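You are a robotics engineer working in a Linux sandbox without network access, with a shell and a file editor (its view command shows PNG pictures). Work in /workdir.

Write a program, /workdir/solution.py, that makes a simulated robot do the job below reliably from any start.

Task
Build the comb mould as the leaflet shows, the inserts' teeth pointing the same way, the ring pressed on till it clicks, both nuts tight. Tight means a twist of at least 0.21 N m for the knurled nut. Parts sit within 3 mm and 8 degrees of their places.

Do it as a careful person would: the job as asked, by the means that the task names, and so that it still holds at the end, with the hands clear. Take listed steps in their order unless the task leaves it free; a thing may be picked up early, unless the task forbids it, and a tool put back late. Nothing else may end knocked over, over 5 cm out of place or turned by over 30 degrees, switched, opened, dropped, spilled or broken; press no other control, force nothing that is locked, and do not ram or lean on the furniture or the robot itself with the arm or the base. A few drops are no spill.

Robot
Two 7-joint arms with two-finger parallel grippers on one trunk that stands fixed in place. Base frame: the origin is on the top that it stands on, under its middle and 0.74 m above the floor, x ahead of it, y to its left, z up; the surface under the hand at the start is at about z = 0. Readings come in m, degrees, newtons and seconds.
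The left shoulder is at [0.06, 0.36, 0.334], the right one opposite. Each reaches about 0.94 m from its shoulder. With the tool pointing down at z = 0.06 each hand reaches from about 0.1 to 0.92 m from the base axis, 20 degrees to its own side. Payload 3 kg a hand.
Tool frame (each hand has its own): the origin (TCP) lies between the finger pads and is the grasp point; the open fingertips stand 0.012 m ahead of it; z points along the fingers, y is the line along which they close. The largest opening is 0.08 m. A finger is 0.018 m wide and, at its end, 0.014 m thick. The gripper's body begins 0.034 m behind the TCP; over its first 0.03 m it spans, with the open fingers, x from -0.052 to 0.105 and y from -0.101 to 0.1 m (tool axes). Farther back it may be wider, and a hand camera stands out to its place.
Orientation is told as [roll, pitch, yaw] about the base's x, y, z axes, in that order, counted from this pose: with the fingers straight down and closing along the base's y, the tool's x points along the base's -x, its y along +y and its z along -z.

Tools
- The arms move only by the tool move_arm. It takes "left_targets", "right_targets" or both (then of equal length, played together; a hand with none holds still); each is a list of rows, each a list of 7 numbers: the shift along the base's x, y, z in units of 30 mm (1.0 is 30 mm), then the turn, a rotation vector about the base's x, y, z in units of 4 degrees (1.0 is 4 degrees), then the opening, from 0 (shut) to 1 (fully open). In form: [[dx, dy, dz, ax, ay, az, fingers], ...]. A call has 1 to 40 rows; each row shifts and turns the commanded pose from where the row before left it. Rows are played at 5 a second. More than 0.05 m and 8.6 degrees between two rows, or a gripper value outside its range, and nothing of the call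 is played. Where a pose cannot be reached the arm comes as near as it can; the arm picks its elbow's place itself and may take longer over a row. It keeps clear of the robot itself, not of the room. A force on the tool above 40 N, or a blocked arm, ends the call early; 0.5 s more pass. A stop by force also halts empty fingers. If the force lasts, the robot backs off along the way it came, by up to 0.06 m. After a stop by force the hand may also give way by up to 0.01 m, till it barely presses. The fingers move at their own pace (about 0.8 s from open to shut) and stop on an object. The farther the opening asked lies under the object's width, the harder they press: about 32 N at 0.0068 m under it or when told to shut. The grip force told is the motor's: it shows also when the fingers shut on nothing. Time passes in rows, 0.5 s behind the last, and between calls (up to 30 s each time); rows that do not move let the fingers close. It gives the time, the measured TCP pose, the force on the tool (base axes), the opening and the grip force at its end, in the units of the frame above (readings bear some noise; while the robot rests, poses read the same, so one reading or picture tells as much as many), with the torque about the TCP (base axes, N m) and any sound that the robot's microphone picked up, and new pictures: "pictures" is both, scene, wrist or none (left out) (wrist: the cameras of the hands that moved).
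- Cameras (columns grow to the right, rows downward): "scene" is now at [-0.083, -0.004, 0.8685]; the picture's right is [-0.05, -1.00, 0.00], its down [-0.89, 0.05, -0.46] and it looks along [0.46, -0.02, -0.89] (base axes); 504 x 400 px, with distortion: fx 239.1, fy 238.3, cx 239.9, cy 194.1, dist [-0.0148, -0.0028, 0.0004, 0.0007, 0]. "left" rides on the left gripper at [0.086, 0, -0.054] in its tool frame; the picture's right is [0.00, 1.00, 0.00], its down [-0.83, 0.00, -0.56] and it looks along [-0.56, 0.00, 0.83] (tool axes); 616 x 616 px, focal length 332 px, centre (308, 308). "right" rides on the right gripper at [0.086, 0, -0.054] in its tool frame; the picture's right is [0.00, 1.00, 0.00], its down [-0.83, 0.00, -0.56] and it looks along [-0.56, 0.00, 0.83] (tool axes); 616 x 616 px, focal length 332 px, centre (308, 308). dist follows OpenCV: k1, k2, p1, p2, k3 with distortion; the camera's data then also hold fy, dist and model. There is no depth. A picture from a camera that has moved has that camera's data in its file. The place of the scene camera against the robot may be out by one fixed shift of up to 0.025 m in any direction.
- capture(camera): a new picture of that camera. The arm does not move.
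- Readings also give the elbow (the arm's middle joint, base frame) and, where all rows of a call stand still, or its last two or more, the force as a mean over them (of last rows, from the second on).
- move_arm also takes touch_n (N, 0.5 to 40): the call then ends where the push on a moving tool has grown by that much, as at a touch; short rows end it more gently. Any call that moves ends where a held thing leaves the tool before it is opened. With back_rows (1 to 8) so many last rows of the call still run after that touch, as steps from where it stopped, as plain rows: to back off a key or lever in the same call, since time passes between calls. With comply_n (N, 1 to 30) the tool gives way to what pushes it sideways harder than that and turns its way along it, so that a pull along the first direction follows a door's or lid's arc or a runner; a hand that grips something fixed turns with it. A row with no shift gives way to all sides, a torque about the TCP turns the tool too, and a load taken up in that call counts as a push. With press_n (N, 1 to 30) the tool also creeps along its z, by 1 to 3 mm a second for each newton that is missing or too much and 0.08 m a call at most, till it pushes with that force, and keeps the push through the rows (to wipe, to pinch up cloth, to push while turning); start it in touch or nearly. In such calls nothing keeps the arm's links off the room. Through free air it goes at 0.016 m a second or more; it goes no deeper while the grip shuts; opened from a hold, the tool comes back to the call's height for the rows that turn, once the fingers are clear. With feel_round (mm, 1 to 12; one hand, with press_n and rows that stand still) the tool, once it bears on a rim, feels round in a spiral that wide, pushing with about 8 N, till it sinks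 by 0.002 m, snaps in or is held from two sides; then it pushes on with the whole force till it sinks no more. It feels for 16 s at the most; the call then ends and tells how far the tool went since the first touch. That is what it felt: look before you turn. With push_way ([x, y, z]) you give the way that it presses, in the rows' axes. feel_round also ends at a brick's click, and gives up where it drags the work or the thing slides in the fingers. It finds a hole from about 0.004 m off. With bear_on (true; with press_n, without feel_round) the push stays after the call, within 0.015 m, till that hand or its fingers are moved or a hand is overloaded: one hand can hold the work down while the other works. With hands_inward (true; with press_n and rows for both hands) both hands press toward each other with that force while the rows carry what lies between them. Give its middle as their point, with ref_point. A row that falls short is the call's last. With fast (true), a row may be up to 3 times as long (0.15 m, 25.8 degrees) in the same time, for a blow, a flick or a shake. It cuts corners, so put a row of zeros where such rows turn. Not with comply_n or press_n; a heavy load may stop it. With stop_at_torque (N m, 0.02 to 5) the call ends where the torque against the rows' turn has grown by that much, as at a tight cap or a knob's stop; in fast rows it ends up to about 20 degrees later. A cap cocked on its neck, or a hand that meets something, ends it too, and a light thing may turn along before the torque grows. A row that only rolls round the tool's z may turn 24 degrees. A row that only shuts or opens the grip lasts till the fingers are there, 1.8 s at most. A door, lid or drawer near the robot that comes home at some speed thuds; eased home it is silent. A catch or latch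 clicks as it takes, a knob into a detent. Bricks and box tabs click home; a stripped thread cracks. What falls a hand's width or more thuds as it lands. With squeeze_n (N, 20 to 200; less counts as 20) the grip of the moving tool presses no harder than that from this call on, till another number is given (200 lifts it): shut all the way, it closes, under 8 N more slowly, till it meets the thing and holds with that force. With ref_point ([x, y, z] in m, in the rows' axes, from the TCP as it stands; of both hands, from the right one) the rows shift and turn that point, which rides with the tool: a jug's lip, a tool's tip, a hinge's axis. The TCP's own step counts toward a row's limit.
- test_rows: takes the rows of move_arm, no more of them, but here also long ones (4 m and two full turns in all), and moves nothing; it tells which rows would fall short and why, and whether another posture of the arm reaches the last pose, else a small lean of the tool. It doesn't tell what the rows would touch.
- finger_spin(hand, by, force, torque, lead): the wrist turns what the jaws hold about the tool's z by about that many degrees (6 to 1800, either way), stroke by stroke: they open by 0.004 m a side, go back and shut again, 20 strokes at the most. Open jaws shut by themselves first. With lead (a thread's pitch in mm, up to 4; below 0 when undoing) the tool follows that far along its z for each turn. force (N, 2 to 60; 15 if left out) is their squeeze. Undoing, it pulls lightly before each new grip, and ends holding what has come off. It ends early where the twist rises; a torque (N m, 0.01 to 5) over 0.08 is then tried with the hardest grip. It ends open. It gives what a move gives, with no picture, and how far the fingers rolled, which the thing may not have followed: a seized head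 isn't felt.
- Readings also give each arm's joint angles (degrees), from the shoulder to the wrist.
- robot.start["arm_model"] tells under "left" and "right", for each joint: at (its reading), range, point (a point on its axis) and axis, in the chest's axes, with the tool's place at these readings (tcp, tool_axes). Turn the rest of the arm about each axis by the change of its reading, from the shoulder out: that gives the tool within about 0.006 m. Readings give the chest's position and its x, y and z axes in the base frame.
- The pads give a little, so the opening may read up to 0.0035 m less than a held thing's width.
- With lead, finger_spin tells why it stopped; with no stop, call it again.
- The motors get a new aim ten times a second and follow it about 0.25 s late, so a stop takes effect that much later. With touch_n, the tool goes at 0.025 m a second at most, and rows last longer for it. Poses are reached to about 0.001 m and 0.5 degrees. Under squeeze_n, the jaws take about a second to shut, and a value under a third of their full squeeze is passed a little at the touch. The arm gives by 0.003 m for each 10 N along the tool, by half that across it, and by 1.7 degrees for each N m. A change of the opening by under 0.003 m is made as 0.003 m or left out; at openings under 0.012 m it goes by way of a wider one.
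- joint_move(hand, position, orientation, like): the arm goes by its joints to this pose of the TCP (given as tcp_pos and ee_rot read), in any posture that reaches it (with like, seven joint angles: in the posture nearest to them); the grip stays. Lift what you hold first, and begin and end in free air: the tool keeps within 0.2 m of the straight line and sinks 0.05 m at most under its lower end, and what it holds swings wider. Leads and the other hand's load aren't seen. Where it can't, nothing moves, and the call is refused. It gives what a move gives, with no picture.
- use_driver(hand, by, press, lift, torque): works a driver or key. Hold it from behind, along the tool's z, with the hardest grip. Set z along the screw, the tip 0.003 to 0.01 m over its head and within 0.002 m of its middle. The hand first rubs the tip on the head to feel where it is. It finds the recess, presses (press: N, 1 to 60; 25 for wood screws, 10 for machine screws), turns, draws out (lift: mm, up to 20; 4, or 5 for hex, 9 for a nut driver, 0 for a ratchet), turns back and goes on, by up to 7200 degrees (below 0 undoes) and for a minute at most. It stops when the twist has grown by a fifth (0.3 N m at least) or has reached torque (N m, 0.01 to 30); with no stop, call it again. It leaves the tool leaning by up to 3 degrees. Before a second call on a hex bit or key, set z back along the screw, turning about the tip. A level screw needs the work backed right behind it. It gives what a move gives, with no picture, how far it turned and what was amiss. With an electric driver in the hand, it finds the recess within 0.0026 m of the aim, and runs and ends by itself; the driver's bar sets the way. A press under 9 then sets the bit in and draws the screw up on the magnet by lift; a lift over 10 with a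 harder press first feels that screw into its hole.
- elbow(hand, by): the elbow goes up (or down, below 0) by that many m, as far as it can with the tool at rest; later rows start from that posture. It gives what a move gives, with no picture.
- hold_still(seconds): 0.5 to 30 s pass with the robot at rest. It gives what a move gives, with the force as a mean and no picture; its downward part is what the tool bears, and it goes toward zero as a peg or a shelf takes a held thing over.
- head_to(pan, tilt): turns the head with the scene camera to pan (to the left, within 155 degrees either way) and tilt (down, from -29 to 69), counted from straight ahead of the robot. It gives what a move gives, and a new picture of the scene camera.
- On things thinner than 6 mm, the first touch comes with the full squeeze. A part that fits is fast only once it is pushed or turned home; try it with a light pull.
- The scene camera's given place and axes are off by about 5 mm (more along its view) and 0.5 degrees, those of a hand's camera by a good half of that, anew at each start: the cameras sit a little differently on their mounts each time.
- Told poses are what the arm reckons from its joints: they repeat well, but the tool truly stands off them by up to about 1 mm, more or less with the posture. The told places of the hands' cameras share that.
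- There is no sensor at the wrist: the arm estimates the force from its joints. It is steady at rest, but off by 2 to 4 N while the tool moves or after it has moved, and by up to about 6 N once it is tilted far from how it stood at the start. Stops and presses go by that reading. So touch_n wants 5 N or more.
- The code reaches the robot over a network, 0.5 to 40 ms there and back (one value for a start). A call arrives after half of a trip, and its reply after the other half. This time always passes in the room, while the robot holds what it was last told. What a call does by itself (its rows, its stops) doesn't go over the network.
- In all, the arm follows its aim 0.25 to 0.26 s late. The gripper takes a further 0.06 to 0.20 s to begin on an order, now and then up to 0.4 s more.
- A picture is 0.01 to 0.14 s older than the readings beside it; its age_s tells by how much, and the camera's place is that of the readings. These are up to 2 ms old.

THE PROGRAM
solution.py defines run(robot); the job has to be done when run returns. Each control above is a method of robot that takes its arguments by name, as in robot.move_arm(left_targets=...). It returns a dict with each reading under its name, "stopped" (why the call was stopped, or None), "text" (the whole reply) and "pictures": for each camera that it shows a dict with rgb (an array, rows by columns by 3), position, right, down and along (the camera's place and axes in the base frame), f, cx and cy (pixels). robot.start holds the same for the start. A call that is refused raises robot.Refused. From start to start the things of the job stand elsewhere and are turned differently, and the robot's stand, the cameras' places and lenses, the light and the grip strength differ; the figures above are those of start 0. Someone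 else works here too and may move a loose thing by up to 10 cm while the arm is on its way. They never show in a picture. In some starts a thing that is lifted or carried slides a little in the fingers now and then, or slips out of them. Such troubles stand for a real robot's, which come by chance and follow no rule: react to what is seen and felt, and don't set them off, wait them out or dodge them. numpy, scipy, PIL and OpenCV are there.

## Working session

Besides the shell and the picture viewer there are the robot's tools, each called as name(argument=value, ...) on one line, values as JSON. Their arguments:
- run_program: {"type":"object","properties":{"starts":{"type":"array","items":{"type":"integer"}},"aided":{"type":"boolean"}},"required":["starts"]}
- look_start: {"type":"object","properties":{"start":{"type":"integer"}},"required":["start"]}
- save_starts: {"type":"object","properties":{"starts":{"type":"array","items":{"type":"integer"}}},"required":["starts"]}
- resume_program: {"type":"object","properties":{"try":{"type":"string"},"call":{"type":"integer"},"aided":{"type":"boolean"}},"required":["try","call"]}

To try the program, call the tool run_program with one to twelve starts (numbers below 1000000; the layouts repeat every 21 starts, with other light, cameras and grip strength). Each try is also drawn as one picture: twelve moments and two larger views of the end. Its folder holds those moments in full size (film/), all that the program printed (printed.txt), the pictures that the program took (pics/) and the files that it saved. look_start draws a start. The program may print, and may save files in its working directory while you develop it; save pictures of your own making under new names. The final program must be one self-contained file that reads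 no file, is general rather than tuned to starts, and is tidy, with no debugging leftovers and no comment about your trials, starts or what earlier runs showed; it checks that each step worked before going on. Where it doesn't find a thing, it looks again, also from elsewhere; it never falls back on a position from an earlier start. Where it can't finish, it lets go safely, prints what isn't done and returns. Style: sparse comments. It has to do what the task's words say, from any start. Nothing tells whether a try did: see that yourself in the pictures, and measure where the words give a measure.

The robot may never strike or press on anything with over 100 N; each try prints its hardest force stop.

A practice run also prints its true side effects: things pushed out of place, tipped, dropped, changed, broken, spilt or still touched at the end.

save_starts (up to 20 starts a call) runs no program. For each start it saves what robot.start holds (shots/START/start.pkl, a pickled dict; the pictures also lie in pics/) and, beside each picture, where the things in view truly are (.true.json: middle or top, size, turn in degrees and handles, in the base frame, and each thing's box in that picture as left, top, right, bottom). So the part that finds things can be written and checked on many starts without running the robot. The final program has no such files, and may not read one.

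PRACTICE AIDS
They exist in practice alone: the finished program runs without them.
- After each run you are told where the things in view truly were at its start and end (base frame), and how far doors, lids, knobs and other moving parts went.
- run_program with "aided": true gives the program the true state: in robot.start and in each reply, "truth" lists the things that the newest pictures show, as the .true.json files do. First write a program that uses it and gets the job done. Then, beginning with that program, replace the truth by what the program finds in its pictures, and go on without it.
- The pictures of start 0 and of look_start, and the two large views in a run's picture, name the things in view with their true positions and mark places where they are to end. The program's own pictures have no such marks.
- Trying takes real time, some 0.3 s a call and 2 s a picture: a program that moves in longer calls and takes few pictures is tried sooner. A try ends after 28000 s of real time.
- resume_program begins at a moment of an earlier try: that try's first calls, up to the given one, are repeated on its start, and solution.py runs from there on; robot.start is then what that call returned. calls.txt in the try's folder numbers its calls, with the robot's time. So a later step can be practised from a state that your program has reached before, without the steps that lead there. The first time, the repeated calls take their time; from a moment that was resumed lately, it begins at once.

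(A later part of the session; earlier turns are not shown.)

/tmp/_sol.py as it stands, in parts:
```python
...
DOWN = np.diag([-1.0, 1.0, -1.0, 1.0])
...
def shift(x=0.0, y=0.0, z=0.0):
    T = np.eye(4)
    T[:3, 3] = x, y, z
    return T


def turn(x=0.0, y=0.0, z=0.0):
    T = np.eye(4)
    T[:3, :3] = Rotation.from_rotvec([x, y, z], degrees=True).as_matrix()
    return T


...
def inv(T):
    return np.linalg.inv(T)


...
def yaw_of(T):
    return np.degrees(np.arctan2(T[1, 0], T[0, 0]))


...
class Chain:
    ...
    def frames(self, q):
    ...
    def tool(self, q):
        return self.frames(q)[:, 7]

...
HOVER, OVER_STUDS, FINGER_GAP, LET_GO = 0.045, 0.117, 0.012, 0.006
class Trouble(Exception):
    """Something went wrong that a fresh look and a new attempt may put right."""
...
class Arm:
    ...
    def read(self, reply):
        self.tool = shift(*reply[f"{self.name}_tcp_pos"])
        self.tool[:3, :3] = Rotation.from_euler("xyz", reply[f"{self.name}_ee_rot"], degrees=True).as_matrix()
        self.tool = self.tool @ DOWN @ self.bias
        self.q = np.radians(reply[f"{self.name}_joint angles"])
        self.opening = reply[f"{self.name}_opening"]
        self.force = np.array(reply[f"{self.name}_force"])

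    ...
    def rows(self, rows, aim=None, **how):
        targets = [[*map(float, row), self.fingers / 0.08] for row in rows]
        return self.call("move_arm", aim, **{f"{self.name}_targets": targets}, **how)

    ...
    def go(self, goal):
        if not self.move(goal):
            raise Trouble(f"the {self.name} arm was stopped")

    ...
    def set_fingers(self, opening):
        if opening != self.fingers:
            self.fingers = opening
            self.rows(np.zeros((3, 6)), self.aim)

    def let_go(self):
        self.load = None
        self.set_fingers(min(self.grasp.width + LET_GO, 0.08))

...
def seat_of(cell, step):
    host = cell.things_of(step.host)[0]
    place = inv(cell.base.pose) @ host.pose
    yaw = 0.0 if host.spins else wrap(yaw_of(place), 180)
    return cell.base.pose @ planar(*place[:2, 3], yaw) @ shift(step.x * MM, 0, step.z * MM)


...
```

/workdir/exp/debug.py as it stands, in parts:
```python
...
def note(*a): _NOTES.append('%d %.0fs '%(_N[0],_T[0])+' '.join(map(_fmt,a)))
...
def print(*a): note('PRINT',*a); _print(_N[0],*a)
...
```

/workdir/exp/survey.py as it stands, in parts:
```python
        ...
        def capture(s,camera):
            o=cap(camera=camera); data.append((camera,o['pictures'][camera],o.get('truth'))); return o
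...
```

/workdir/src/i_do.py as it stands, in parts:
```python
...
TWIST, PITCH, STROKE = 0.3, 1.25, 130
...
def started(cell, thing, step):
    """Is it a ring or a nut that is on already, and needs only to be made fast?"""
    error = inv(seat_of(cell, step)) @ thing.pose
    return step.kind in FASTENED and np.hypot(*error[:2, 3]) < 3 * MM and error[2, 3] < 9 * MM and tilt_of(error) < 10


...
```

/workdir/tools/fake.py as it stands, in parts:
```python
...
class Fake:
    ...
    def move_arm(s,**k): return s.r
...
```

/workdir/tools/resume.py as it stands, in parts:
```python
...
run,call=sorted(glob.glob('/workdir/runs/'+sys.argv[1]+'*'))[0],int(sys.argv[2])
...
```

```bash
cd /workdir; cat src/i_do.py; cat exp/spin.py exp/debug.py tools/resume.py tools/build.py
```

```text
# ---------------------------------------------------------------- handling parts

TWIST, PITCH, STROKE = 0.3, 1.25, 130
# How far above its seat a part that has to be made fast comes to rest.
FASTENED = {"ring": 0.003, "nut": 0.007}
CLOSE_UP = (8, 6, 4, 3, 2, 2)


def posture_for(arm, pose):
    q, valid = arm.chain.solve(pose[None])
    if not valid[0]:
        raise Trouble(f"a place is out of the {arm.name} arm's reach")
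    return q[0]


def glances(cell, arm, pose, offsets, back=True):
    """Views from the reachable offsets (towards the camera, sideways, up) and at last from the tool pose itself."""
    q = posture_for(arm, pose)
    aside, valid = arm.chain.solve(np.array([shift(*d) @ pose for d in apply(turn(z=yaw_of(pose)), np.array(offsets))]), q)
    postures = [*aside[valid & (cell.space(arm).room(aside, arm.boxes()) > 0.012)]] + [q] * back
    views = []
    for posture in postures:
        arm.travel(posture)
        views.append(arm.look())
    return views


def reach_for(cell, thing, grasp):
    """Measures the part from close by and brings the open fingers down around it."""
    arm, planned, rise = grasp.arm, thing.pose, rise_at(cell, thing, thing.pose)
    local = grasp.tool @ shift(y=grasp.side)
    cell.other(arm).park()
    arm.set_fingers(opening_for(grasp))
    views = glances(cell, arm, up(planned @ local, rise), [(-0.06, 0, 0.04)])
    search(views, thing, 0.01, 12, cell.obstacles())
    spread = sigma(5, 0.7, 0.1, 5) if thing.footing[2, 3] < 0.005 else sigma(5, 1, 2, 5)
    if confirm(views, thing, cell.obstacles(), spread=spread, reaches=CLOSE_UP) < FOUND:
        thing.pose = planned
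        cell.lose(thing, "isn't where it was")
    thing.level()
    if thing.spins:
        thing.pose = shift(*(thing.pose - planned)[:3, 3]) @ planned
    if np.abs(apply(thing.pose @ local, CORNERS * 0.05) - apply(planned @ local, CORNERS * 0.05)).max() > 0.005:
        raise Trouble(f"the {thing.kind} has moved a little")
    above = arm.q
    arm.go(up(thing.pose @ local, rise - 0.005))
    if not arm.move(thing.pose @ local, pace=0.005, touch_n=10):
        arm.chain.shun(above)
        cell.lose(thing, "or something near it was in the fingers' way")


def take(cell, plan):
    arm, thing, grasp = plan.grasp.arm, plan.thing, plan.grasp
    thing.pose = plan.pose
    reach_for(cell, thing, grasp)
    arm.set_fingers(0.0)
    note("held", round(arm.opening * 1e3, 1), round(grasp.width * 1e3, 1))
    if abs(arm.opening - grasp.width) > 0.004:
        arm.set_fingers(opening_for(grasp))
        cell.lose(thing, "didn't come between the fingers")
    along, _, deep = (inv(arm.tool) @ thing.pose @ grasp.tool)[:3, 3]
    arm.load, arm.grip = thing, shift(along, 0, deep) @ inv(grasp.tool)
    arm.grasp = grasp._replace(tool=inv(arm.grip), side=0.0)


def shove(cell, thing):
    push, way = shove_plan(cell, thing)
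    reach_for(cell, thing, push)
    arm, begin = push.arm, push.arm.tool
    arm.move(shift(*way) @ arm.aim, pace=0.004, touch_n=15)
    back = shift(*-0.004 * unit(way))
    thing.pose = back @ shift(*(arm.tool - begin)[:3, 3] * (1, 1, 0)) @ thing.pose
    arm.go(back @ arm.aim)
    arm.rise()


def check_grip(cell, arm, view):
    """Measures how the load sits between the fingers; tells whether it has slid."""
    thing, view = arm.load, copy.copy(view)
    thing.pose, view.blind = view.tool @ inv(arm.grasp.tool), view.blind[:5]
    if thing.kind == "spring":
        view.keep_yellow()
    sway = 0.0 if thing.shape.round else 1.0
    slides = grid(span(-2 - 8 * sway, 2 + 8 * sway, 0.5), span(-4, 14, 0.5), span(-15 * sway, 15 * sway, 2.5))
    level = view.tool @ turn(y=-np.degrees(np.arcsin(-view.tool[2, 0])))
    poses = level @ np.array([shift(x * MM, 0, z * MM) @ turn(y=pitch) for x, z, pitch in slides]) @ inv(level) @ thing.pose
    size = np.linalg.norm(slides * (2, 1, 0.7), axis=1)
    scores = edge_scores([view], thing, poses, cell.obstacles()) - 0.004 * size - 0.08 * (size > 1.4)
    slid = size[scores.argmax()] > 1.4
    spread = np.r_[0.7 * MM, 0.3 * MM, 0.4 * MM, np.radians([0.3, 1.0, 0.3])]
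    if slid:
        thing.pose, spread = poses[scores.argmax()], spread * (1, 1, 3, 1, 1 + 2 * sway, 1)
    rating = confirm([view], thing, cell.obstacles(), spread=spread, axes=view.tool, reaches=CLOSE_UP[2:])
    arm.grip = inv(view.tool) @ thing.pose
    note("grip %.2f" % rating, slides[scores.argmax()] if slid else "", arm.grip @ arm.grasp.tool)
    if slid:
        arm.grasp = arm.grasp._replace(tool=inv(arm.grip))
    return slid


def put_down(cell, arm, step):
    """Sets the load down on a free spot of the bench."""
    thing, turned = arm.load, not arm.load.upright
    arm.rise()
    place = resting_place(cell, thing, arm.grasp, step)
    arm.travel(posture_for(arm, up(place, HOVER) @ inv(arm.grip)))
    above = arm.q
    if arm.move(up(place, 0.012) @ inv(arm.grip), pace=0.005, touch_n=10):
        arm.move(up(place, -0.004) @ inv(arm.grip), pace=0.002, touch_n=6)
    height = thing.pose[2, 3] - place[2, 3]
    note("put down", height * 1e3, place[:3, 3] * 1e3)
    if height > 0.012:
        arm.chain.shun(above)
        raise Trouble("something lies on the free spot")
    arm.let_go()
    thing.pose, thing.stance = up(thing.pose, -height), arm.grasp.stance
    thing.level()
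    thing.lost = turned
    arm.rise(max(HOVER, thing.extent[2] + 0.01))


def measure_mould(cell, views, step, screens=()):
    """Brings the base, all that sits on it, and the part that carries the next one up to date."""
    base = copy.copy(cell.base)
    others = [thing for thing in (*cell.obstacles(), *screens) if thing is not cell.base]
    search(views, base, 0.004, 2, others)
    rating = confirm(views, base, others, spread=sigma(3, 0.5, 0.1, 2), reaches=CLOSE_UP)
    base.level()
    note("base %.2f" % rating, inv(cell.base.pose) @ base.pose)
    if rating < FOUND:
        cell.base.lost = True
        raise Trouble("the base isn't where it was")
    cell.place_base(base.pose)
    host = cell.things_of(step.host)[0]
    if host is not cell.base:
        rating = confirm(views, host, [cell.base, *others], spread=sigma(0.7, 0.3, 0.1, 1), reaches=CLOSE_UP[2:])
        note("host %.2f" % rating, inv(base.pose) @ host.pose)


def bring_over(cell, plan, step):
    """Carries the load to just above its first contact; gives the plan, made anew if the load has slid."""
    arm, thing = plan.grasp.arm, plan.thing
    arm.rise()
    offsets = [(0, 0.11, 0.07), (0, -0.11, 0.07)] if thing.shape.size[0] > 0.09 else [(-0.07, 0.03, 0.01)]
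    over = OVER_STUDS - seat_of(cell, step)[2, 3]
    views = glances(cell, arm, tool_over_seat(cell, plan, step, over), offsets)
    for height in (over, (step.lead + 5) * MM):
        if height < over:
            arm.go(tool_over_seat(cell, plan, step, over))
            arm.go(tool_over_seat(cell, plan, step, height))
            views.append(arm.look())
        measure_mould(cell, views, step)
        if check_grip(cell, arm, views[-1]):
            plan = direct_plan(cell, thing, step, arm.grasp)
            if plan is None:
                raise Trouble(f"the {thing.kind} has slid too far in the fingers")
            return bring_over(cell, plan, step)
    return plan


def tool_over_seat(cell, plan, step, height):
    return up(seat_of(cell, step) @ turn(z=plan.yaw), height) @ inv(plan.grasp.arm.grip)


def lower_in(cell, plan, step, depth):
    """Lowers the load to that height above its seat, feeling round wherever it bears on a rim."""
    arm, seat = plan.grasp.arm, seat_of(cell, step)

    def height():
        return plan.thing.pose[2, 3] - seat[2, 3]

    arm.go(tool_over_seat(cell, plan, step, (step.lead + 3) * MM))
    for force in (8, 12, 16, 20, 24):
        arm.move(up(arm.aim, (depth or -2 * MM) - height()), pace=0.002, touch_n=force)
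        note("down", (inv(seat) @ plan.thing.pose)[:3, 3] * 1e3, arm.force)
        if height() < depth + (2.2 if force < 10 else 3.5) * MM:
            return
        reply = arm.rows(np.zeros((5, 6)), press_n=force + 2, feel_round=3, push_way=[0, 0, -1])
        note("felt", (inv(seat) @ plan.thing.pose)[:3, 3] * 1e3, (reply["stopped"] or "")[28:60])
        if height() < depth + 2.2 * MM:
            return
    raise Trouble(f"the {step.kind} doesn't go down to its seat")


def sits(cell, thing, step):
    """Is the part on its seat? If so it is noted as seated."""
    seats = spun([seat_of(cell, step)], thing.shape.period or 360)
    seat = max(seats, key=lambda pose: pose[:2, 0] @ thing.pose[:2, 0])
    error = inv(seat) @ thing.pose
    thing.seated = bool(np.abs(error[:3, 3]).max() < 2 * MM and tilt_of(error) < 4 and (thing.spins or abs(yaw_of(error)) < 5))
    note("SEAT", thing.seated, error)
    if thing.seated:
        thing.pose = seat @ flat(error)
    return thing.seated


def check_seat(cell, arm, thing, step, yaw):
    """Looks at the part that was just let go, and tells whether it sits."""
    thing.lost = True
    arm.rise()
    views = [arm.look(), *glances(cell, arm, arm.aim, [(-0.03, 0.05, 0.02), (-0.03, -0.05, 0.02)], back=False)]
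    thing.pose = seat_of(cell, step) @ turn(z=yaw)
    measure_mould(cell, views, step, [thing])
    thing.pose = seat = seat_of(cell, step) @ turn(z=yaw)
    poses = np.array([up(seat, height * MM) for height in span(-1, step.lead + 2, 0.5)])
    thing.pose = poses[edge_scores(views, thing, poses, cell.obstacles()).argmax()]
    rating = confirm(views, thing, cell.obstacles(), spread=sigma(1, 1, 2, 3), reaches=CLOSE_UP)
    note("seen %.2f" % rating)
    if rating < 0.9 * FOUND:
        cell.lose(thing, "isn't on its seat")
    thing.lost = False
    return sits(cell, thing, step)


def press_ring(cell, arm):
    """Pushes the ring down, harder each time, till it is heard to click."""
    for force in (14, 22, 30, 30):
        if not cell.clicks:
            arm.rows(np.zeros((12, 6)), press_n=force)
            note("press", force, arm.tool[2, 3] * 1e3, cell.clicks)
    return bool(cell.clicks)


def run_down(cell, arm, step):
    """Spins the nut down its stud; tells whether it has taken the twist.

    The wrist is wound back before each stroke, since near its limit the elbow would swing out.
    """
    axis = shift(*arm.tool[:2, 3], (seat_of(cell, step) @ inv(arm.grip))[2, 3] + 0.002)
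    arm.let_go()
    for _ in range(28):
        arm.go(axis @ turn(z=yaw_of(arm.tool @ DOWN)) @ DOWN)
        sense = np.sign(arm.chain.frames(arm.q)[0, 6, 2, 2])
        back = STROKE / 2 + sense * (15 - np.degrees(arm.q[6]))
        arm.rows([(0, 0, 0, 0, 0, back / 4 / 14)] * 14)
        reply = arm.call("finger_spin", hand=arm.name, by=STROKE, force=20, torque=TWIST, lead=PITCH)
        arm.fingers = arm.grasp.width + FINGER_GAP
        note("spun", np.degrees(arm.q).astype(int), (arm.tool - axis)[:3, 3] * 1e3, reply["fingers rolled"], reply["stopped"])
        if reply["stopped"]:
            return "torque asked for" in reply["stopped"]
    return False


def started(cell, thing, step):
    """Is it a ring or a nut that is on already, and needs only to be made fast?"""
    error = inv(seat_of(cell, step)) @ thing.pose
    return step.kind in FASTENED and np.hypot(*error[:2, 3]) < 3 * MM and error[2, 3] < 9 * MM and tilt_of(error) < 10


def set_in(cell, plan, step):
    arm, thing = plan.grasp.arm, plan.thing
    if not started(cell, thing, step):
        plan = bring_over(cell, plan, step)
        cell.clicks = 0
        lower_in(cell, plan, step, FASTENED.get(step.kind, plan.drop))
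    fast = press_ring(cell, arm) if step.kind == "ring" else run_down(cell, arm, step) if step.kind == "nut" else True
    arm.let_go()
    thing.seated = check_seat(cell, arm, thing, step, plan.yaw) and fast
    return thing.seated


def advance(cell, step):
    """Makes one move towards the step; tells whether the step is done."""
    seat_line = np.array([up(seat_of(cell, step), h * MM)[:3, 3] for h in span(0, step.lead, 4)])
    if cell.base.lost:
        cell.look_for(cell.base, seat_line)
        return False
    for arm in cell.arms:
        if arm.load:
            put_down(cell, arm, step)
        arm.rise()
    checkpoint(cell, step)
    loose = [thing for thing in cell.things_of(step.kind) if not thing.seated]
    for thing in loose:
        if thing.lost:
            cell.look_for(thing, seat_line)
            if step.kind not in FASTENED and sits(cell, thing, step):
                return True
    loose = [t for t in loose if cell.over_mould(t.pose)] or [t for t in loose if not t.upright] or loose
    direct = min(filter(None, (direct_plan(cell, thing, step) for thing in loose)), key=lambda p: p.cost, default=None)
    fetch = None
    if direct is None or direct.cost > DEAR and not started(cell, direct.thing, step):
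        fetch = min(filter(None, (fetch_plan(cell, thing) for thing in loose)), key=lambda p: p.cost, default=None)
    plan = fetch or direct
    note("==", step.kind, "shove" if plan is None else ("fetch" if fetch else "direct", plan.grasp.arm.name, round(float(plan.cost), 1), plan.drop, int(np.degrees(np.arcsin((plan.pose @ plan.grasp.tool)[2, 0])))))
    if plan is None:
        shove(cell, loose[0])
        return False
    take(cell, plan)
    return not fetch and set_in(cell, plan, step)


def attempt(action, tries):
    """Repeats the action till it tells of success."""
    for _ in range(tries):
        try:
            if action():
                return True
        except Trouble as trouble:
            print(f"Trying again: {trouble}.")
    return False


def withdraw(cell):
    for arm in cell.arms:
        if arm.load:
            put_down(cell, arm, next(step for step in STEPS if step.kind == arm.load.kind))
        arm.rise()
        arm.park()
    return True


def build(cell, steps):
    left = list(itertools.dropwhile(lambda step: attempt(lambda: advance(cell, step), 14), steps))
    attempt(lambda: withdraw(cell), 4)
    print("Not done: " + ", ".join(step.kind for step in left) + "." if left else "The mould is built.")


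def run(robot):
    cell = Cell(robot)
    cell.survey()
    build(cell, STEPS)
_rd=run_down; _K=[0]
def _nut(cell,arm):
    r=cell.robot.capture(camera=arm.name); T=[t for t in r['truth'] if t['name']=='knurled nut']
    t=min(T,key=lambda t:np.hypot(*(np.array(t['centre'][:2])-arm.tool[:2,3]))); return t['centre'][2],t['yaw']
def run_down(cell, arm, step):
    _K[0]+=1
    if _K[0]==1:
        arm.load=None
        pivot=shift(*arm.tool[:2,3],0.097); arm.go(pivot@turn(x=9)@inv(pivot)@arm.tool); arm.rows(np.zeros((8,6)),press_n=5)
        for by in (90,180):
            r=arm.call("finger_spin", hand=arm.name, by=by, force=20, torque=TWIST, lead=PITCH); note('X tilted',r['fingers rolled'],r['stopped'],_nut(cell,arm),r.get('heard'))
        arm.fingers=.045
    ok=_rd(cell,arm,step); note('X done',ok,_nut(cell,arm))
    if _K[0]==2:
        tq=lambda r:round(r[arm.name+'_ft_torque'][2],3)
        note('X open',tq(arm.call('hold_still',seconds=1))); arm.set_fingers(0.0); y0=yaw_of(arm.tool@DOWN)
        for d in [0]+[-.25]*8+[.25]*22:
            r=arm.rows([(0,0,0,0,0,d/4)]+[(0,)*6]*3); note('X',d,'%.1f'%(yaw_of(arm.tool@DOWN)-y0),tq(r),_nut(cell,arm)[1])
        arm.set_fingers(.045); raise SystemExit
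    return ok


import pickle,time,os,traceback,base64
np.set_printoptions(precision=1,suppress=True,linewidth=170)
_CROPS=[]; _LOG=[]; _NOTES=[]; _N=[0]; _STATES={}; _ON=[False]
def _fmt(x):
    if isinstance(x,np.ndarray) and x.shape==(4,4): return '(%.1f %.1f %.1f|%.1f %.1f %.1f)'%(*x[:3,3]*1e3,*np.degrees(rotvec_of(x)))
    return '%.3g'%x if isinstance(x,float) else str(x)
_T=[0]
def note(*a): _NOTES.append('%d %.0fs '%(_N[0],_T[0])+' '.join(map(_fmt,a)))
_print=print
def print(*a): note('PRINT',*a); _print(_N[0],*a)
def checkpoint(cell,step):
    T=cell.things; idx=lambda t:None if t is None else [x is t for x in T].index(True)
    _STATES[_N[0]]=dict(step=STEPS.index(step),things=[(t.kind,t.pose,t.stance,t.seated,t.lost) for t in T],
        tape=cell.tape.pose,leaflet=cell.leaflet.pose,model=cell.robot.start['arm_model'],
        arms=[dict(error=a.eye.error,sighted=a.eye.sighted,load=idx(a.load),grasp=a.grasp and tuple(a.grasp)[1:],
                   own={k:getattr(a,k) for k in ('bias','fingers','parked','aim','mount','grip')}) for a in cell.arms])
    note('checkpoint',step.kind)
def _restore(robot,S):
    robot.start=dict(robot.start,arm_model=S['model'])
    pic=dict(right=[1,0,0],down=[0,1,0],along=[0,0,1],position=[0,0,0],f=1,cx=1,cy=1,rgb=np.zeros((4,4,3)))
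    robot.start['pictures']=dict(left=pic,right=pic); c=Cell(robot); T=[]
    c.tape=Thing('tape',S['tape'],tape_shape()); c.leaflet=Thing('leaflet',S['leaflet'],leaflet_shape()); c.surveyed=True
    for k,p,st,se,m in S['things']:
        t=Thing(k,p,stance=UPRIGHT if st is None else st); t.seated=se; T.append(t); c.things.append(t); t.lost=m
        if k=='base': c.base=t
    for a,d in zip(c.arms,S['arms']):
        a.eye.error,a.eye.sighted=d['error'],d['sighted']; a.__dict__.update(d['own']); a.read(robot.start)
        a.load=None if d['load'] is None else T[d['load']]; a.grasp=d['grasp'] and Grasp(a,*d['grasp'])
    _ON[0]=True
    return c
def _overlay(view,t,others,size=250):
    uv=np.clip(view.project(apply(t.pose,t.shape.rows[:,:3])),0,615); c=(uv.max(0)+uv.min(0))/2
    r=np.ptp(uv,axis=0).max()/2+22; s=size/2/r
    M=np.array([[-s,0,size/2+s*c[0]],[0,-s,size/2+s*c[1]]])
    im=cv2.warpAffine(view.rgb,M,(size,size),flags=cv2.INTER_CUBIC); im=(255*(im/255.)**.65).astype('u1')
    for q in view.project(apply(t.pose,outline(view,t,others)[0]))@M[:,:2].T+M[:,2]: cv2.circle(im,tuple((q*16).astype(int)),9,(255,0,255),-1,cv2.LINE_AA,4)
    return im
_confirm=confirm
def _pack(v): return dict(call=getattr(v,'call',0),told=v.told,mount=v.mount,blind=v.blind,error=v.eye.error.copy(),focal=v.focal,middle=v.middle)
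def confirm(views,thing,others,**how):
    before=thing.pose.copy(); r=_confirm(views,thing,others,**how)
    if _ON[0]:
        _LOG.append(dict(call=_N[0],kind=thing.kind,stance=thing.stance,before=before,after=thing.pose.copy(),rating=r,how=how,views=[_pack(v) for v in views],others=[(o.kind,o.pose.copy()) for o in others if o is not thing]))
        if 'spread' in how and 'axes' not in how and how['spread'][0]>.004 and 'reaches' in how: note('see',thing.kind,'%.2f'%r,thing.pose[:3,3]*1e3)
    return r
_look=Arm.look
def _lk(self):
    v=_look(self); v.call=_N[0]; return v
Arm.look=_lk
_survey=Cell.survey
def _sv(self):
    _survey(self); _ON[0]=True; note('found',len(self.things),[(a.eye.error[:3]*1e3,a.bias[:3,3]*1e3) for a in self.arms])
Cell.survey=_sv
_CELL=[None]; _init=Cell.__init__
def _in(self,r): _CELL[0]=self; _init(self,r)
Cell.__init__=_in
class _Count:
    def __init__(s,r): s._r=r; s.start=r.start; s.Refused=r.Refused
    def __getattr__(s,k):
        f=getattr(s._r,k)
        def g(**a):
            _N[0]+=1; r=f(**a); _T[0]=r.get('time_s',_T[0])
            if r.get('stopped') and not ('touch_n' in a or 'press_n' in a): note('stopped',k,r['stopped'][:150])
            extra=[l for l in r.get('text','').split('\n') if 'sound' in l or 'heard' in l]
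            if extra: note('SOUND',extra)
            return r
        return g
_run=run
_RESUME=None
def _experiment(cell,S): build(cell,STEPS[S['step']:])
def run(robot):
    t=time.time(); robot=_Count(robot)
    try:
        if _RESUME:
            _N[0],S=pickle.loads(base64.b64decode(_RESUME)); _experiment(_restore(robot,S),S)
        else: _run(robot)
    except SystemExit: pass
    except Exception: print(traceback.format_exc()[-700:])
    _print('done',[t.kind[:3] for t in _CELL[0].things if not t.seated],[t.kind for t in _CELL[0].things if t.lost])
    pickle.dump((_LOG,_STATES),open('log.pkl','wb')); open('notes.txt','w').write('\n'.join(_NOTES)+'\n'); _print('real s',round(time.time()-t))
# resume.py RUN CALL [extra.py]: builds solution.py that continues from a checkpoint
import sys,pickle,base64,subprocess,glob
run,call=sorted(glob.glob('/workdir/runs/'+sys.argv[1]+'*'))[0],int(sys.argv[2])
S=pickle.load(open(run+'/log.pkl','rb'))[1][call]
subprocess.run(['python','/workdir/tools/build.py','/workdir/exp/debug.py'])
with open('/workdir/solution.py','a') as f:
    f.write('\n_RESUME=%r\n'%base64.b64encode(pickle.dumps((call,S))).decode())
    for e in sys.argv[3:]: f.write(open(e).read())
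print(run.split('/')[-1],call)
import glob,sys
src=''.join(open(f).read() for f in sorted(glob.glob('/workdir/src/*.py')))
for extra in sys.argv[1:]: src+='\n\n'+open(extra).read()
open('/workdir/solution.py','w').write(src)
print(src.count('\n'),'lines')
```

```bash
cd /workdir; cat runs/024_start1/notes.txt | cut -c1-230 | tail -75; ls runs/024_start1; cat runs/024_start1/printed.txt | tail -20
```

```text
770 1207s == nut ('direct', 'right', 1.9, np.float64(0.0), 0)
778 1220s see nut 0.72 [753.2 -73.4   0.3]
781 1224s held 29 30
782 1226s stopped move_arm stopped in row 4 (right hand): the held thing left the tool; the commanded pose is now the measured one
782 1226s SLIP at [752.8 -73.9  42.9] in base [ 82.8 262.3  42.8] 1.23e+03
782 1226s PRINT Trying again: the nut slipped out.
782 1226s checkpoint nut
796 1252s recognise nut [('+', 0.93, 0, [753, -74, 0]), ('', 0.43, 180, [753, -73, 0]), ('', 0.32, 89, [750, -87, 0])]
796 1252s == nut ('direct', 'right', 1.7, np.float64(0.0), 0)
803 1266s see nut 0.72 [753.5 -73.8   0.3]
806 1270s held 28.6 30
808 1274s stopped joint_move stopped (right hand): the held thing left the tool; the commanded pose is now the measured one
808 1274s SLIP at [737.  -69.1  58.5] in base [ 78.5 246.4  58.3] 1.27e+03
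808 1274s PRINT Trying again: the nut slipped out.
808 1274s checkpoint nut
819 1289s recognise nut [('+', 0.84, 0, [740, -70, 0]), ('', 0.4, 180, [740, -70, 0]), ('', 0.34, 89, [646, 42, 0])]
819 1289s == nut ('direct', 'right', 1.7, np.float64(0.0), 0)
826 1307s see nut 0.66 [741.  -70.5   0.1]
829 1312s held 29.1 30
836 1322s base 0.81 (-0.2 -0.3 -0.5|0.0 0.0 0.3)
836 1322s grip 0.57  (-0.3 0.0 0.2|0.0 0.7 0.0)
840 1324s base 0.79 (0.0 -0.1 -0.3|0.0 0.0 -0.1)
840 1324s grip 0.64  (-0.4 0.0 0.3|0.0 0.9 0.0)
842 1327s down [0.4 0.1 8. ] [-0.2 -1.3  0.6]
846 1340s spun [ 40  19  -4 131   3  29  76] [ 0.1 -0.1 -0.7] 130 None
849 1353s spun [ 40  19  -4 131   2  29  80] [-0.8  0.8  0.5] 130 None
852 1366s spun [ 39  19  -3 131   2  29  80] [-1.   1.  -0.4] 130 None
855 1379s spun [ 39  19  -3 131   2  29  80] [-0.7  0.8 -0.2] 130 None
858 1391s spun [ 38  19  -2 131   1  29  80] [-0.6  0.8 -0.2] 130 None
861 1404s spun [ 38  19  -2 131   1  29  80] [-0.8  0.6 -0.2] 130 None
864 1417s spun [ 37  19  -1 131   1  29  80] [-1.   0.9  0.7] 130 None
867 1429s spun [ 37  19  -1 131   0  29  80] [-0.4  0.4 -0.3] 130 None
870 1442s spun [ 36  19  -1 131   0  29  80] [-0.5  0.3 -0.6] 130 None
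873 1454s spun [ 36  19   0 131   0  29  79] [-1.   0.6 -0. ] 130 None
876 1467s spun [ 36  19   0 131   0  29  80] [-0.5  0.2 -0.6] 130 None
879 1480s spun [ 36  19   0 131   0  29  80] [-0.6  0.6 -0.2] 130 None
882 1493s spun [ 36  19   0 131   0  29  80] [-1.4  1.3  0.1] 130 None
885 1506s spun [ 36  19   0 131   0  29  80] [-1.3  1.1 -0.3] 130 None
888 1518s spun [ 35  19   0 131   0  29  80] [-0.9  0.8 -0.8] 130 None
891 1530s spun [ 36  19   0 131   0  29  80] [-0.8  0.6  0.4] 130 None
894 1552s stopped finger_spin the twist at the wrist rose to the torque asked for
894 1552s spun [ 23  20  11 131  -8  29  17] [-0.  -0.1 -0.8] 87 the twist at the wrist rose to the torque asked for
895 1552s X done True (0.092, 159.0)
896 1553s X open -0.03
899 1556s X 0 0.0 0.09 159
901 1557s X -0.25 -0.1 0 159
903 1558s X -0.25 -0.3 0.17 159
905 1560s X -0.25 -0.4 0.07 159
907 1561s X -0.25 -0.6 0.25 159
909 1562s X -0.25 -0.9 0.22 159
911 1564s X -0.25 -1.1 0.14 159
913 1565s X -0.25 -1.3 0.22 158
915 1566s X -0.25 -1.5 0.25 158
917 1568s X 0.25 -1.7 0.2 158
919 1569s X 0.25 -1.7 -0.05 158
921 1570s X 0.25 -1.6 -0.1 158
923 1572s X 0.25 -1.4 -0.15 158
925 1573s X 0.25 -1.1 -0.14 158
927 1574s X 0.25 -0.9 -0.19 159
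929 1576s X 0.25 -0.6 -0.15 159
931 1577s X 0.25 -0.4 0 159
933 1578s X 0.25 -0.2 -0.09 159
935 1580s X 0.25 0.1 -0.1 159
937 1581s X 0.25 0.3 -0.31 159
939 1582s X 0.25 0.6 -0.11 160
941 1584s X 0.25 0.9 -0.14 160
943 1585s X 0.25 1.1 -0.32 160
945 1586s X 0.25 1.4 -0.22 160
947 1588s X 0.25 1.5 -0.26 160
949 1589s X 0.25 1.8 -0.3 161
951 1590s X 0.25 2.1 -0.16 161
953 1592s X 0.25 2.3 -0.3 161
955 1593s X 0.25 2.6 -0.3 161
957 1594s X 0.25 2.9 -0.08 162
959 1596s X 0.25 3.1 -0.21 162
calls.txt
film
film.png
log.pkl
notes.txt
pics
printed.txt
solution.py
782 Trying again: the nut slipped out.
808 Trying again: the nut slipped out.
done ['sta', 'nut'] []
real s 1005
```

```bash
cd /workdir; sed -n 885,897p runs/024_start1/calls.txt | cut -c1-200; cat > solution.py <<'EOF'
import numpy as np
def run(robot):
    def state(r):
        T=robot.capture(camera='right')['truth']
        p=np.array(r['right_tcp_pos'][:2])
        n=min([t for t in T if t['name']=='knurled nut'],key=lambda t:np.hypot(*(np.array(t['centre'][:2])-p)))
        b=[t for t in T if 'base' in t['name']]
        return n['centre'][2],n['yaw'],b and (b[0]['yaw'],b[0]['centre'][:2])
    r=robot.start
    for tq in (0.1,0.2,0.3,0.3,0.4,0.4,0.45,0.5,0.6,0.7,0.8,1.0,1.3,1.7):
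        j7=r['right_joint angles'][6]
        back=(j7+50) if j7>10 else 0
        if back: r=robot.move_arm(right_targets=[[0,0,0,0,0,back/4/14,0.042/0.08]]*14)
        j=r['right_joint angles'][6]
        r=robot.finger_spin(hand='right',by=130,force=20,torque=tq,lead=1.25)
        print(tq,round(j),round(r['right_joint angles'][6]),r['fingers rolled'],(r['stopped'] or '')[:60],r.get('heard'),state(r))
EOF
```

```text
885 1505.6 s finger_spin
886 1506.8 s move_arm
887 1510.1 s move_arm
888 1518.2 s finger_spin
889 1518.9 s move_arm
890 1522.2 s move_arm
891 1530.5 s finger_spin
892 1531.7 s move_arm
893 1535.0 s move_arm
894 1551.5 s finger_spin
895 1551.5 s capture
896 1553.1 s hold_still
897 1554.6 s move_arm
```

resume_program(try="024_start1", call=891, aided=true)

```text
start 1: the program ran to its end; ended at 1590 s after 28 calls; force stops 1, the hardest at 40 N; side effects: none; picture: runs/025_start1/film.png
truly, at the start (base frame, m): mould base middle [0.493, 0.016, 0.049], turned -91.0 degrees; ejector plate middle [0.197, -0.231, 0.024], turned -110.0 degrees; spacer block middle [0.171, 0.084, 0.016], turned 0.0 degrees; return spring middle [0.603, -0.048, 0.011], turned -18.0 degrees; spacer block middle [0.381, -0.09, 0.016], turned -105.0 degrees; return spring middle [0.625, 0.069, 0.011], turned -111.0 degrees; cavity plate middle [0.315, 0.012, 0.008], turned -14.0 degrees; brass comb insert middle [0.506, -0.211, 0.007], turned -122.0 degrees; copper comb insert middle [0.249, -0.131, 0.007], turned 174.0 degrees; guide bush middle [0.635, 0.118, 0.007], turned 82.0 degrees; guide bush middle [0.477, 0.194, 0.007], turned 87.0 degrees; top plate middle [0.815, 0.302, 0.01], turned 39.0 degrees; sprue bush middle [0.85,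 0.003, 0.012], turned -11.0 degrees; locating ring middle [0.841, 0.099, 0.006], turned 152.0 degrees; knurled nut middle [0.712, 0.037, 0.008], turned -25.0 degrees; knurled nut middle [0.753, -0.073, 0.008], turned 35.0 degrees
truly, at the end (base frame, m): mould base middle [0.492, 0.015, 0.049], turned -92.0 degrees; ejector plate middle [0.493, 0.015, 0.04], turned -92.0 degrees; spacer block middle [0.49, -0.05, 0.032], turned -92.0 degrees; spacer block middle [0.495, 0.082, 0.032], turned 88.0 degrees; cavity plate middle [0.493, 0.016, 0.056], turned -92.0 degrees; guide bush middle [0.495, 0.081, 0.071], turned 161.0 degrees; guide bush middle [0.491, -0.051, 0.071], turned 108.0 degrees; top plate middle [0.493, 0.015, 0.074], turned 88.0 degrees; sprue bush middle [0.494, 0.015, 0.084], turned -59.0 degrees; locating ring middle [0.493, 0.015, 0.09], turned -108.0 degrees; knurled nut middle [0.494, 0.081, 0.092], turned 171.0 degrees; knurled nut middle [0.358, -0.36, 0.008], turned -158.0 degrees; bush stand middle [0.795, 0.035, 0.007], turned 0.0 degrees; leaflet middle [0.397, 0.329, 0.133], turned 0.0 degrees
0.1 -34 -34 0.0 the jaws are shut, and hold nothing None (0.092, 171.0, (-92.0, [0.492, 0.015]))
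0.2 -34 -34 0.0 the jaws are shut, and hold nothing None (0.092, 171.0, (-92.0, [0.492, 0.015]))
0.3 -34 -34 0.0 the jaws are shut, and hold nothing None (0.092, 171.0, (-92.0, [0.492, 0.015]))
0.3 -34 -34 0.0 the jaws are shut, and hold nothing None (0.092, 171.0, (-92.0, [0.492, 0.015]))
0.4 -34 -34 0.0 the jaws are shut, and hold nothing None (0.092, 171.0, (-92.0, [0.492, 0.015]))
0.4 -34 -34 0.0 the jaws are shut, and hold nothing None (0.092, 171.0, (-92.0, [0.492, 0.015]))
0.45 -34 -34 0.0 the jaws are shut, and hold nothing None (0.092, 171.0, (-92.0, [0.492, 0.015]))
0.5 -34 -34 0.0 the jaws are shut, and hold nothing None (0.092, 171.0, (-92.0, [0.492, 0.015]))
0.6 -34 -34 0.0 the jaws are shut, and hold nothing None (0.092, 171.0, (-92.0, [0.492, 0.015]))
0.7 -34 -34 0.0 the jaws are shut, and hold nothing None (0.092, 171.0, (-92.0, [0.492, 0.015]))
0.8 -34 -34 0.0 the jaws are shut, and hold nothing None (0.092, 171.0, (-92.0, [0.492, 0.015]))
1.0 -34 -34 0.0 the jaws are shut, and hold nothing None (0.092, 171.0, (-92.0, [0.492, 0.015]))
1.3 -34 -34 0.0 the jaws are shut, and hold nothing None (0.092, 171.0, (-92.0, [0.492, 0.015]))
1.7 -34 -34 0.0 the jaws are shut, and hold nothing None (0.092, 171.0, (-92.0, [0.492, 0.015]))
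```

```bash
cd /workdir
cat > exp/twist.py <<'EOF'
_rd=run_down
def _nut(cell,arm):
    T=cell.robot.capture(camera=arm.name)['truth']; N=[t for t in T if t['name']=='knurled nut']
    t=min(N,key=lambda t:np.hypot(*(np.array(t['centre'][:2])-arm.tool[:2,3]))); b=[t for t in T if 'base' in t['name']]
    return t['centre'][2],t['yaw'],b and (b[0]['yaw'],b[0]['centre'][:2])
def run_down(cell, arm, step):
    global TWIST
    axis = shift(*arm.tool[:2, 3], (seat_of(cell, step) @ inv(arm.grip))[2, 3] + 0.002)
    TWIST=0.1
    ok=_rd(cell,arm,step); note('X done',ok,_nut(cell,arm))
    for tq in (0.2,0.3,0.3,0.4,0.4,0.45,0.5,0.6,0.7,0.8,1.0,1.3,1.7):
        arm.go(axis @ turn(z=yaw_of(arm.tool @ DOWN)) @ DOWN)
        sense = np.sign(arm.chain.frames(arm.q)[0, 6, 2, 2])
        back = STROKE / 2 + sense * (15 - np.degrees(arm.q[6]))
        arm.rows([(0, 0, 0, 0, 0, back / 4 / 14)] * 14)
        r = arm.call("finger_spin", hand=arm.name, by=STROKE, force=20, torque=tq, lead=PITCH)
        note('X',tq,r['fingers rolled'],(r['stopped'] or '')[:70],r.get('heard'),_nut(cell,arm))
    raise SystemExit
EOF
python tools/resume.py 021_start1 672 exp/twist.py
```

```text
1997 lines
021_start1 672
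```

resume_program(try="021_start1", call=672, aided=true)

```text
start 1: the program ran to its end; ended at 1357 s after 128 calls; force stops 0; side effects: none; picture: runs/026_start1/film.png
truly, at the start (base frame, m): mould base middle [0.493, 0.016, 0.049], turned -91.0 degrees; ejector plate middle [0.197, -0.231, 0.024], turned -110.0 degrees; spacer block middle [0.171, 0.084, 0.016], turned 0.0 degrees; return spring middle [0.603, -0.048, 0.011], turned -18.0 degrees; spacer block middle [0.381, -0.09, 0.016], turned -105.0 degrees; return spring middle [0.625, 0.069, 0.011], turned -111.0 degrees; cavity plate middle [0.315, 0.012, 0.008], turned -14.0 degrees; brass comb insert middle [0.506, -0.211, 0.007], turned -122.0 degrees; copper comb insert middle [0.249, -0.131, 0.007], turned 174.0 degrees; guide bush middle [0.635, 0.118, 0.007], turned 82.0 degrees; guide bush middle [0.477, 0.194, 0.007], turned 87.0 degrees; top plate middle [0.815, 0.302, 0.01], turned 39.0 degrees; sprue bush middle [0.85, 0.003, 0.012], turned -11.0 degrees; locating ring middle [0.841, 0.099, 0.006], turned 152.0 degrees; knurled nut middle [0.712, 0.037, 0.008], turned -25.0 degrees; knurled nut middle [0.753, -0.073, 0.008], turned 35.0 degrees
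truly, at the end (base frame, m): mould base middle [0.492, 0.017, 0.049], turned -91.0 degrees; ejector plate middle [0.492, 0.017, 0.04], turned -91.0 degrees; spacer block middle [0.49, -0.049, 0.032], turned -91.0 degrees; spacer block middle [0.494, 0.083, 0.032], turned 88.0 degrees; cavity plate middle [0.492, 0.017, 0.056], turned -92.0 degrees; top plate middle [0.493, 0.017, 0.074], turned 88.0 degrees; sprue bush middle [0.493, 0.017, 0.084], turned -57.0 degrees; locating ring middle [0.493, 0.017, 0.09], turned -108.0 degrees; knurled nut middle [0.494, 0.083, 0.092], turned 167.0 degrees; knurled nut middle [0.753, -0.073, 0.008], turned 35.0 degrees; leaflet middle [0.397, 0.329, 0.133], turned 0.0 degrees; bush stand middle [0.795, 0.035, 0.007], turned 0.0 degrees
done ['sta', 'nut', 'nut'] []
real s 533
```

```bash
cd /workdir; grep -v stopped runs/026_start1/notes.txt | cut -c1-200 | tail -22
```

```text
726 1051s spun [  8  19  22 133 -15  28 -49] [-0.1 -2.  -0.3] 130 None
729 1064s spun [  8  19  22 133 -15  28 -49] [-0.3 -1.1 -0.7] 130 None
732 1076s spun [  8  19  22 133 -15  28 -49] [-0.3 -1.3 -0.4] 130 None
735 1089s spun [  8  19  23 133 -15  28 -49] [-0.4 -1.6 -0.6] 130 None
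738 1111s spun [  8  19  23 133 -16  29 -48] [-0.3 -0.9  0. ] 130 None
741 1134s spun [  8  19  23 133 -15  29 -48] [-0.5 -1.1 -0.3] 130 None
744 1146s spun [  7  19  23 133 -15  29 -49] [-0.4 -1.3 -0.5] 130 None
747 1167s spun [ 24  18   7 134  -5  27  34] [ 0.3 -0.8 -0.7] 87 the twist at the wrist rose to the torque asked for
748 1167s X done True (0.092, -167.0, (-91.0, [0.493, 0.016]))
752 1185s X 0.2 17 the twist at the wrist rose to the torque asked for None (0.092, -170.0, (-91.0, [0.493, 0.016]))
756 1205s X 0.3 31 the twist at the wrist rose to the torque asked for None (0.092, 179.0, (-91.0, [0.493, 0.016]))
760 1224s X 0.3 39 the twist at the wrist rose to the torque asked for None (0.092, 178.0, (-91.0, [0.493, 0.016]))
764 1238s X 0.4 130  None (0.092, 176.0, (-91.0, [0.493, 0.016]))
768 1252s X 0.4 130  None (0.092, 174.0, (-91.0, [0.493, 0.016]))
772 1266s X 0.45 130  None (0.092, 172.0, (-91.0, [0.493, 0.016]))
776 1280s X 0.5 130  None (0.092, 171.0, (-91.0, [0.493, 0.016]))
780 1294s X 0.6 130  None (0.092, 170.0, (-91.0, [0.493, 0.016]))
784 1307s X 0.7 130  None (0.092, 169.0, (-91.0, [0.492, 0.016]))
788 1320s X 0.8 130  None (0.092, 168.0, (-91.0, [0.492, 0.017]))
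792 1332s X 1 130  None (0.092, 168.0, (-91.0, [0.492, 0.017]))
796 1345s X 1.3 130  None (0.092, 168.0, (-91.0, [0.492, 0.017]))
800 1357s X 1.7 130  None (0.092, 167.0, (-91.0, [0.492, 0.017]))
```

```bash
cd /workdir
cat > exp/twist.py <<'EOF'
_rd=run_down
def _nut(cell,arm):
    T=cell.robot.capture(camera=arm.name)['truth']; N=[t for t in T if t['name']=='knurled nut']
    t=min(N,key=lambda t:np.hypot(*(np.array(t['centre'][:2])-arm.tool[:2,3]))); b=[t for t in T if 'base' in t['name']]
    return t['centre'][2],t['yaw'],b and (b[0]['yaw'],b[0]['centre'][:2])
def run_down(cell, arm, step):
    axis = shift(*arm.tool[:2, 3], (seat_of(cell, step) @ inv(arm.grip))[2, 3] + 0.002)
    ok=_rd(cell,arm,step); note('X done',ok,_nut(cell,arm))
    def wind():
        arm.go(axis @ turn(z=yaw_of(arm.tool @ DOWN)) @ DOWN)
        sense = np.sign(arm.chain.frames(arm.q)[0, 6, 2, 2])
        back = STROKE / 2 + sense * (15 - np.degrees(arm.q[6]))
        arm.rows([(0, 0, 0, 0, 0, back / 4 / 14)] * 14)
    def probe():
        tq=lambda n:np.array([arm.call('hold_still',seconds=.5)[arm.name+'_ft_torque'][2] for _ in range(n)])
        wind(); o=tq(16); arm.set_fingers(0.0); r=arm.call('hold_still',seconds=1); note('X open %.3f %.3f'%(o.mean(),o.std()),r[arm.name+'_gripper_force'])
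        for d in (-1,-1,-1,-1):
            r=arm.rows([(0,0,0,0,0,d/4)]); t=tq(8); note('X  probe %.3f'%(t.mean()-o.mean()),_nut(cell,arm)[1])
        arm.set_fingers(.042)
    probe()
    for tq in (0.4,0.45,0.5,0.6,0.8,1.2,2.0):
        wind()
        r = arm.call("finger_spin", hand=arm.name, by=60, force=60, torque=tq, lead=PITCH)
        note('X',tq,r['fingers rolled'],(r['stopped'] or '')[:70],r.get('heard'),_nut(cell,arm))
        if tq in (0.45,2.0): probe()
    raise SystemExit
EOF
python tools/resume.py 021_start1 672 exp/twist.py
```

```text
1997 lines
021_start1 672
```

resume_program(try="021_start1", call=672, aided=true)

```text
start 1: the program ran to its end; ended at 1443 s after 287 calls; force stops 0; side effects: none; picture: runs/027_start1/film.png
truly, at the start (base frame, m): mould base middle [0.493, 0.016, 0.049], turned -91.0 degrees; ejector plate middle [0.197, -0.231, 0.024], turned -110.0 degrees; spacer block middle [0.171, 0.084, 0.016], turned 0.0 degrees; return spring middle [0.603, -0.048, 0.011], turned -18.0 degrees; spacer block middle [0.381, -0.09, 0.016], turned -105.0 degrees; return spring middle [0.625, 0.069, 0.011], turned -111.0 degrees; cavity plate middle [0.315, 0.012, 0.008], turned -14.0 degrees; brass comb insert middle [0.506, -0.211, 0.007], turned -122.0 degrees; copper comb insert middle [0.249, -0.131, 0.007], turned 174.0 degrees; guide bush middle [0.635, 0.118, 0.007], turned 82.0 degrees; guide bush middle [0.477, 0.194, 0.007], turned 87.0 degrees; top plate middle [0.815, 0.302, 0.01], turned 39.0 degrees; sprue bush middle [0.85, 0.003, 0.012], turned -11.0 degrees; locating ring middle [0.841, 0.099, 0.006], turned 152.0 degrees; knurled nut middle [0.712, 0.037, 0.008], turned -25.0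 degrees; knurled nut middle [0.753, -0.073, 0.008], turned 35.0 degrees
truly, at the end (base frame, m): mould base middle [0.493, 0.016, 0.049], turned -91.0 degrees; ejector plate middle [0.493, 0.016, 0.04], turned -91.0 degrees; spacer block middle [0.491, -0.05, 0.032], turned -91.0 degrees; spacer block middle [0.495, 0.082, 0.032], turned 88.0 degrees; cavity plate middle [0.493, 0.016, 0.056], turned -91.0 degrees; top plate middle [0.494, 0.015, 0.074], turned 89.0 degrees; sprue bush middle [0.494, 0.015, 0.084], turned -57.0 degrees; locating ring middle [0.494, 0.015, 0.09], turned -108.0 degrees; knurled nut middle [0.495, 0.082, 0.092], turned 163.0 degrees; knurled nut middle [0.753, -0.073, 0.008], turned 35.0 degrees; leaflet middle [0.397, 0.329, 0.133], turned 0.0 degrees; bush stand middle [0.795, 0.035, 0.007], turned 0.0 degrees
done ['sta', 'nut', 'nut'] []
real s 760
```

```bash
cd /workdir; grep -v stopped runs/027_start1/notes.txt | cut -c1-200 | tail -28
```

```text
735 1090s spun [  9  19  21 134 -15  28 -48] [-0.2  0.9 -0.1] 130 None
738 1103s spun [  8  19  22 134 -15  28 -50] [ 0.2  0.2 -0.3] 130 None
741 1116s spun [  8  19  22 133 -14  29 -50] [-0.   0.7 -0.5] 130 None
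744 1128s spun [  8  19  22 133 -15  28 -50] [-0.1  0.6 -0.3] 130 None
747 1157s spun [ 21  18  10 134  -6  28  17] [ 0.2  0.3 -0.3] 86 the twist at the wrist rose to the torque asked for
748 1157s X done True (0.092, 175.0, (-91.0, [0.493, 0.016]))
768 1181s X open -0.045 0.005 43.1
778 1190s X  probe -0.003 175
788 1198s X  probe 0.057 175
798 1207s X  probe 0.090 175
808 1216s X  probe 0.141 175
813 1234s X 0.4 1 the twist at the wrist rose to the torque asked for None (0.092, 170.0, (-91.0, [0.493, 0.016]))
817 1252s X 0.45 1 the twist at the wrist rose to the torque asked for None (0.092, 167.0, (-91.0, [0.493, 0.016]))
837 1276s X open 0.003 0.006 43.4
847 1285s X  probe 0.095 167
857 1294s X  probe 0.016 167
867 1302s X  probe -0.010 167
877 1311s X  probe -0.005 167
882 1330s X 0.5 16 the twist at the wrist rose to the torque asked for None (0.092, 165.0, (-91.0, [0.493, 0.016]))
886 1349s X 0.6 17 the twist at the wrist rose to the torque asked for None (0.092, 164.0, (-91.0, [0.493, 0.016]))
890 1361s X 0.8 60  None (0.092, 164.0, (-91.0, [0.493, 0.016]))
894 1373s X 1.2 60  None (0.092, 163.0, (-91.0, [0.493, 0.016]))
898 1384s X 2 60  None (0.092, 163.0, (-91.0, [0.493, 0.016]))
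918 1407s X open 0.057 0.006 43.1
928 1416s X  probe 0.013 163
938 1425s X  probe 0.014 163
948 1433s X  probe -0.033 163
958 1442s X  probe -0.041 163
```

```bash
cd /workdir
cat tools/ed.py; python - <<'EOF'
p='/workdir/src/i_do.py'; s=open(p).read()
a=s.index('def run_down(cell, arm, step):'); b=s.index('def started(')
s=s[:a]+'''def stroke(arm, axis, grip, twist):
    """One turn of the wrist on the nut; tells whether that met the twist.

    The wrist is wound back first, since near its limit the elbow would swing out.
    """
    arm.go(axis @ turn(z=yaw_of(arm.tool @ DOWN)) @ DOWN)
    sense = np.sign(arm.chain.frames(arm.q)[0, 6, 2, 2])
    back = STROKE / 2 + sense * (15 - np.degrees(arm.q[6]))
    arm.rows([(0, 0, 0, 0, 0, back / 4 / 14)] * 14)
    reply = arm.call("finger_spin", hand=arm.name, by=STROKE, force=grip, torque=twist, lead=PITCH)
    arm.fingers = arm.grasp.width + FINGER_GAP
    note("spun", np.degrees(arm.q).astype(int), (arm.tool - axis)[:3, 3] * 1e3, reply["fingers rolled"], reply["stopped"])
    met = "torque asked for" in (reply["stopped"] or "")
    if reply["stopped"] and not met:
        raise Trouble(f"the nut doesn't run: {reply['stopped']}")
    return met


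def run_down(cell, arm, step):
    """Spins the nut down its stud till it is tight, and pulls it up a little more; tells whether it got tight."""
    axis = shift(*arm.tool[:2, 3], (seat_of(cell, step) @ inv(arm.grip))[2, 3] + 0.002)
    arm.let_go()
    tight = any(stroke(arm, axis, grip, TIGHT) for grip in [20] * 18 + [60] * 10)
    if tight:
        stroke(arm, axis, 60, 1.5 * TIGHT)
    return tight


'''+s[b:]
s=s.replace('TWIST, PITCH, STROKE = 0.3, 1.25, 130','TIGHT, PITCH, STROKE = 0.3, 1.25, 130')
open(p,'w').write(s)
EOF
grep -n "TWIST" src/*
```

```text
def sub(f,a,b):
    s=open(f).read(); assert a in s,(f,a); open(f,'w').write(s.replace(a,b))
def cut(f,a,b,new):
    s=open(f).read(); i=s.index(a); j=s.index(b,i) if b else len(s); open(f,'w').write(s[:i]+new+s[j:])
```

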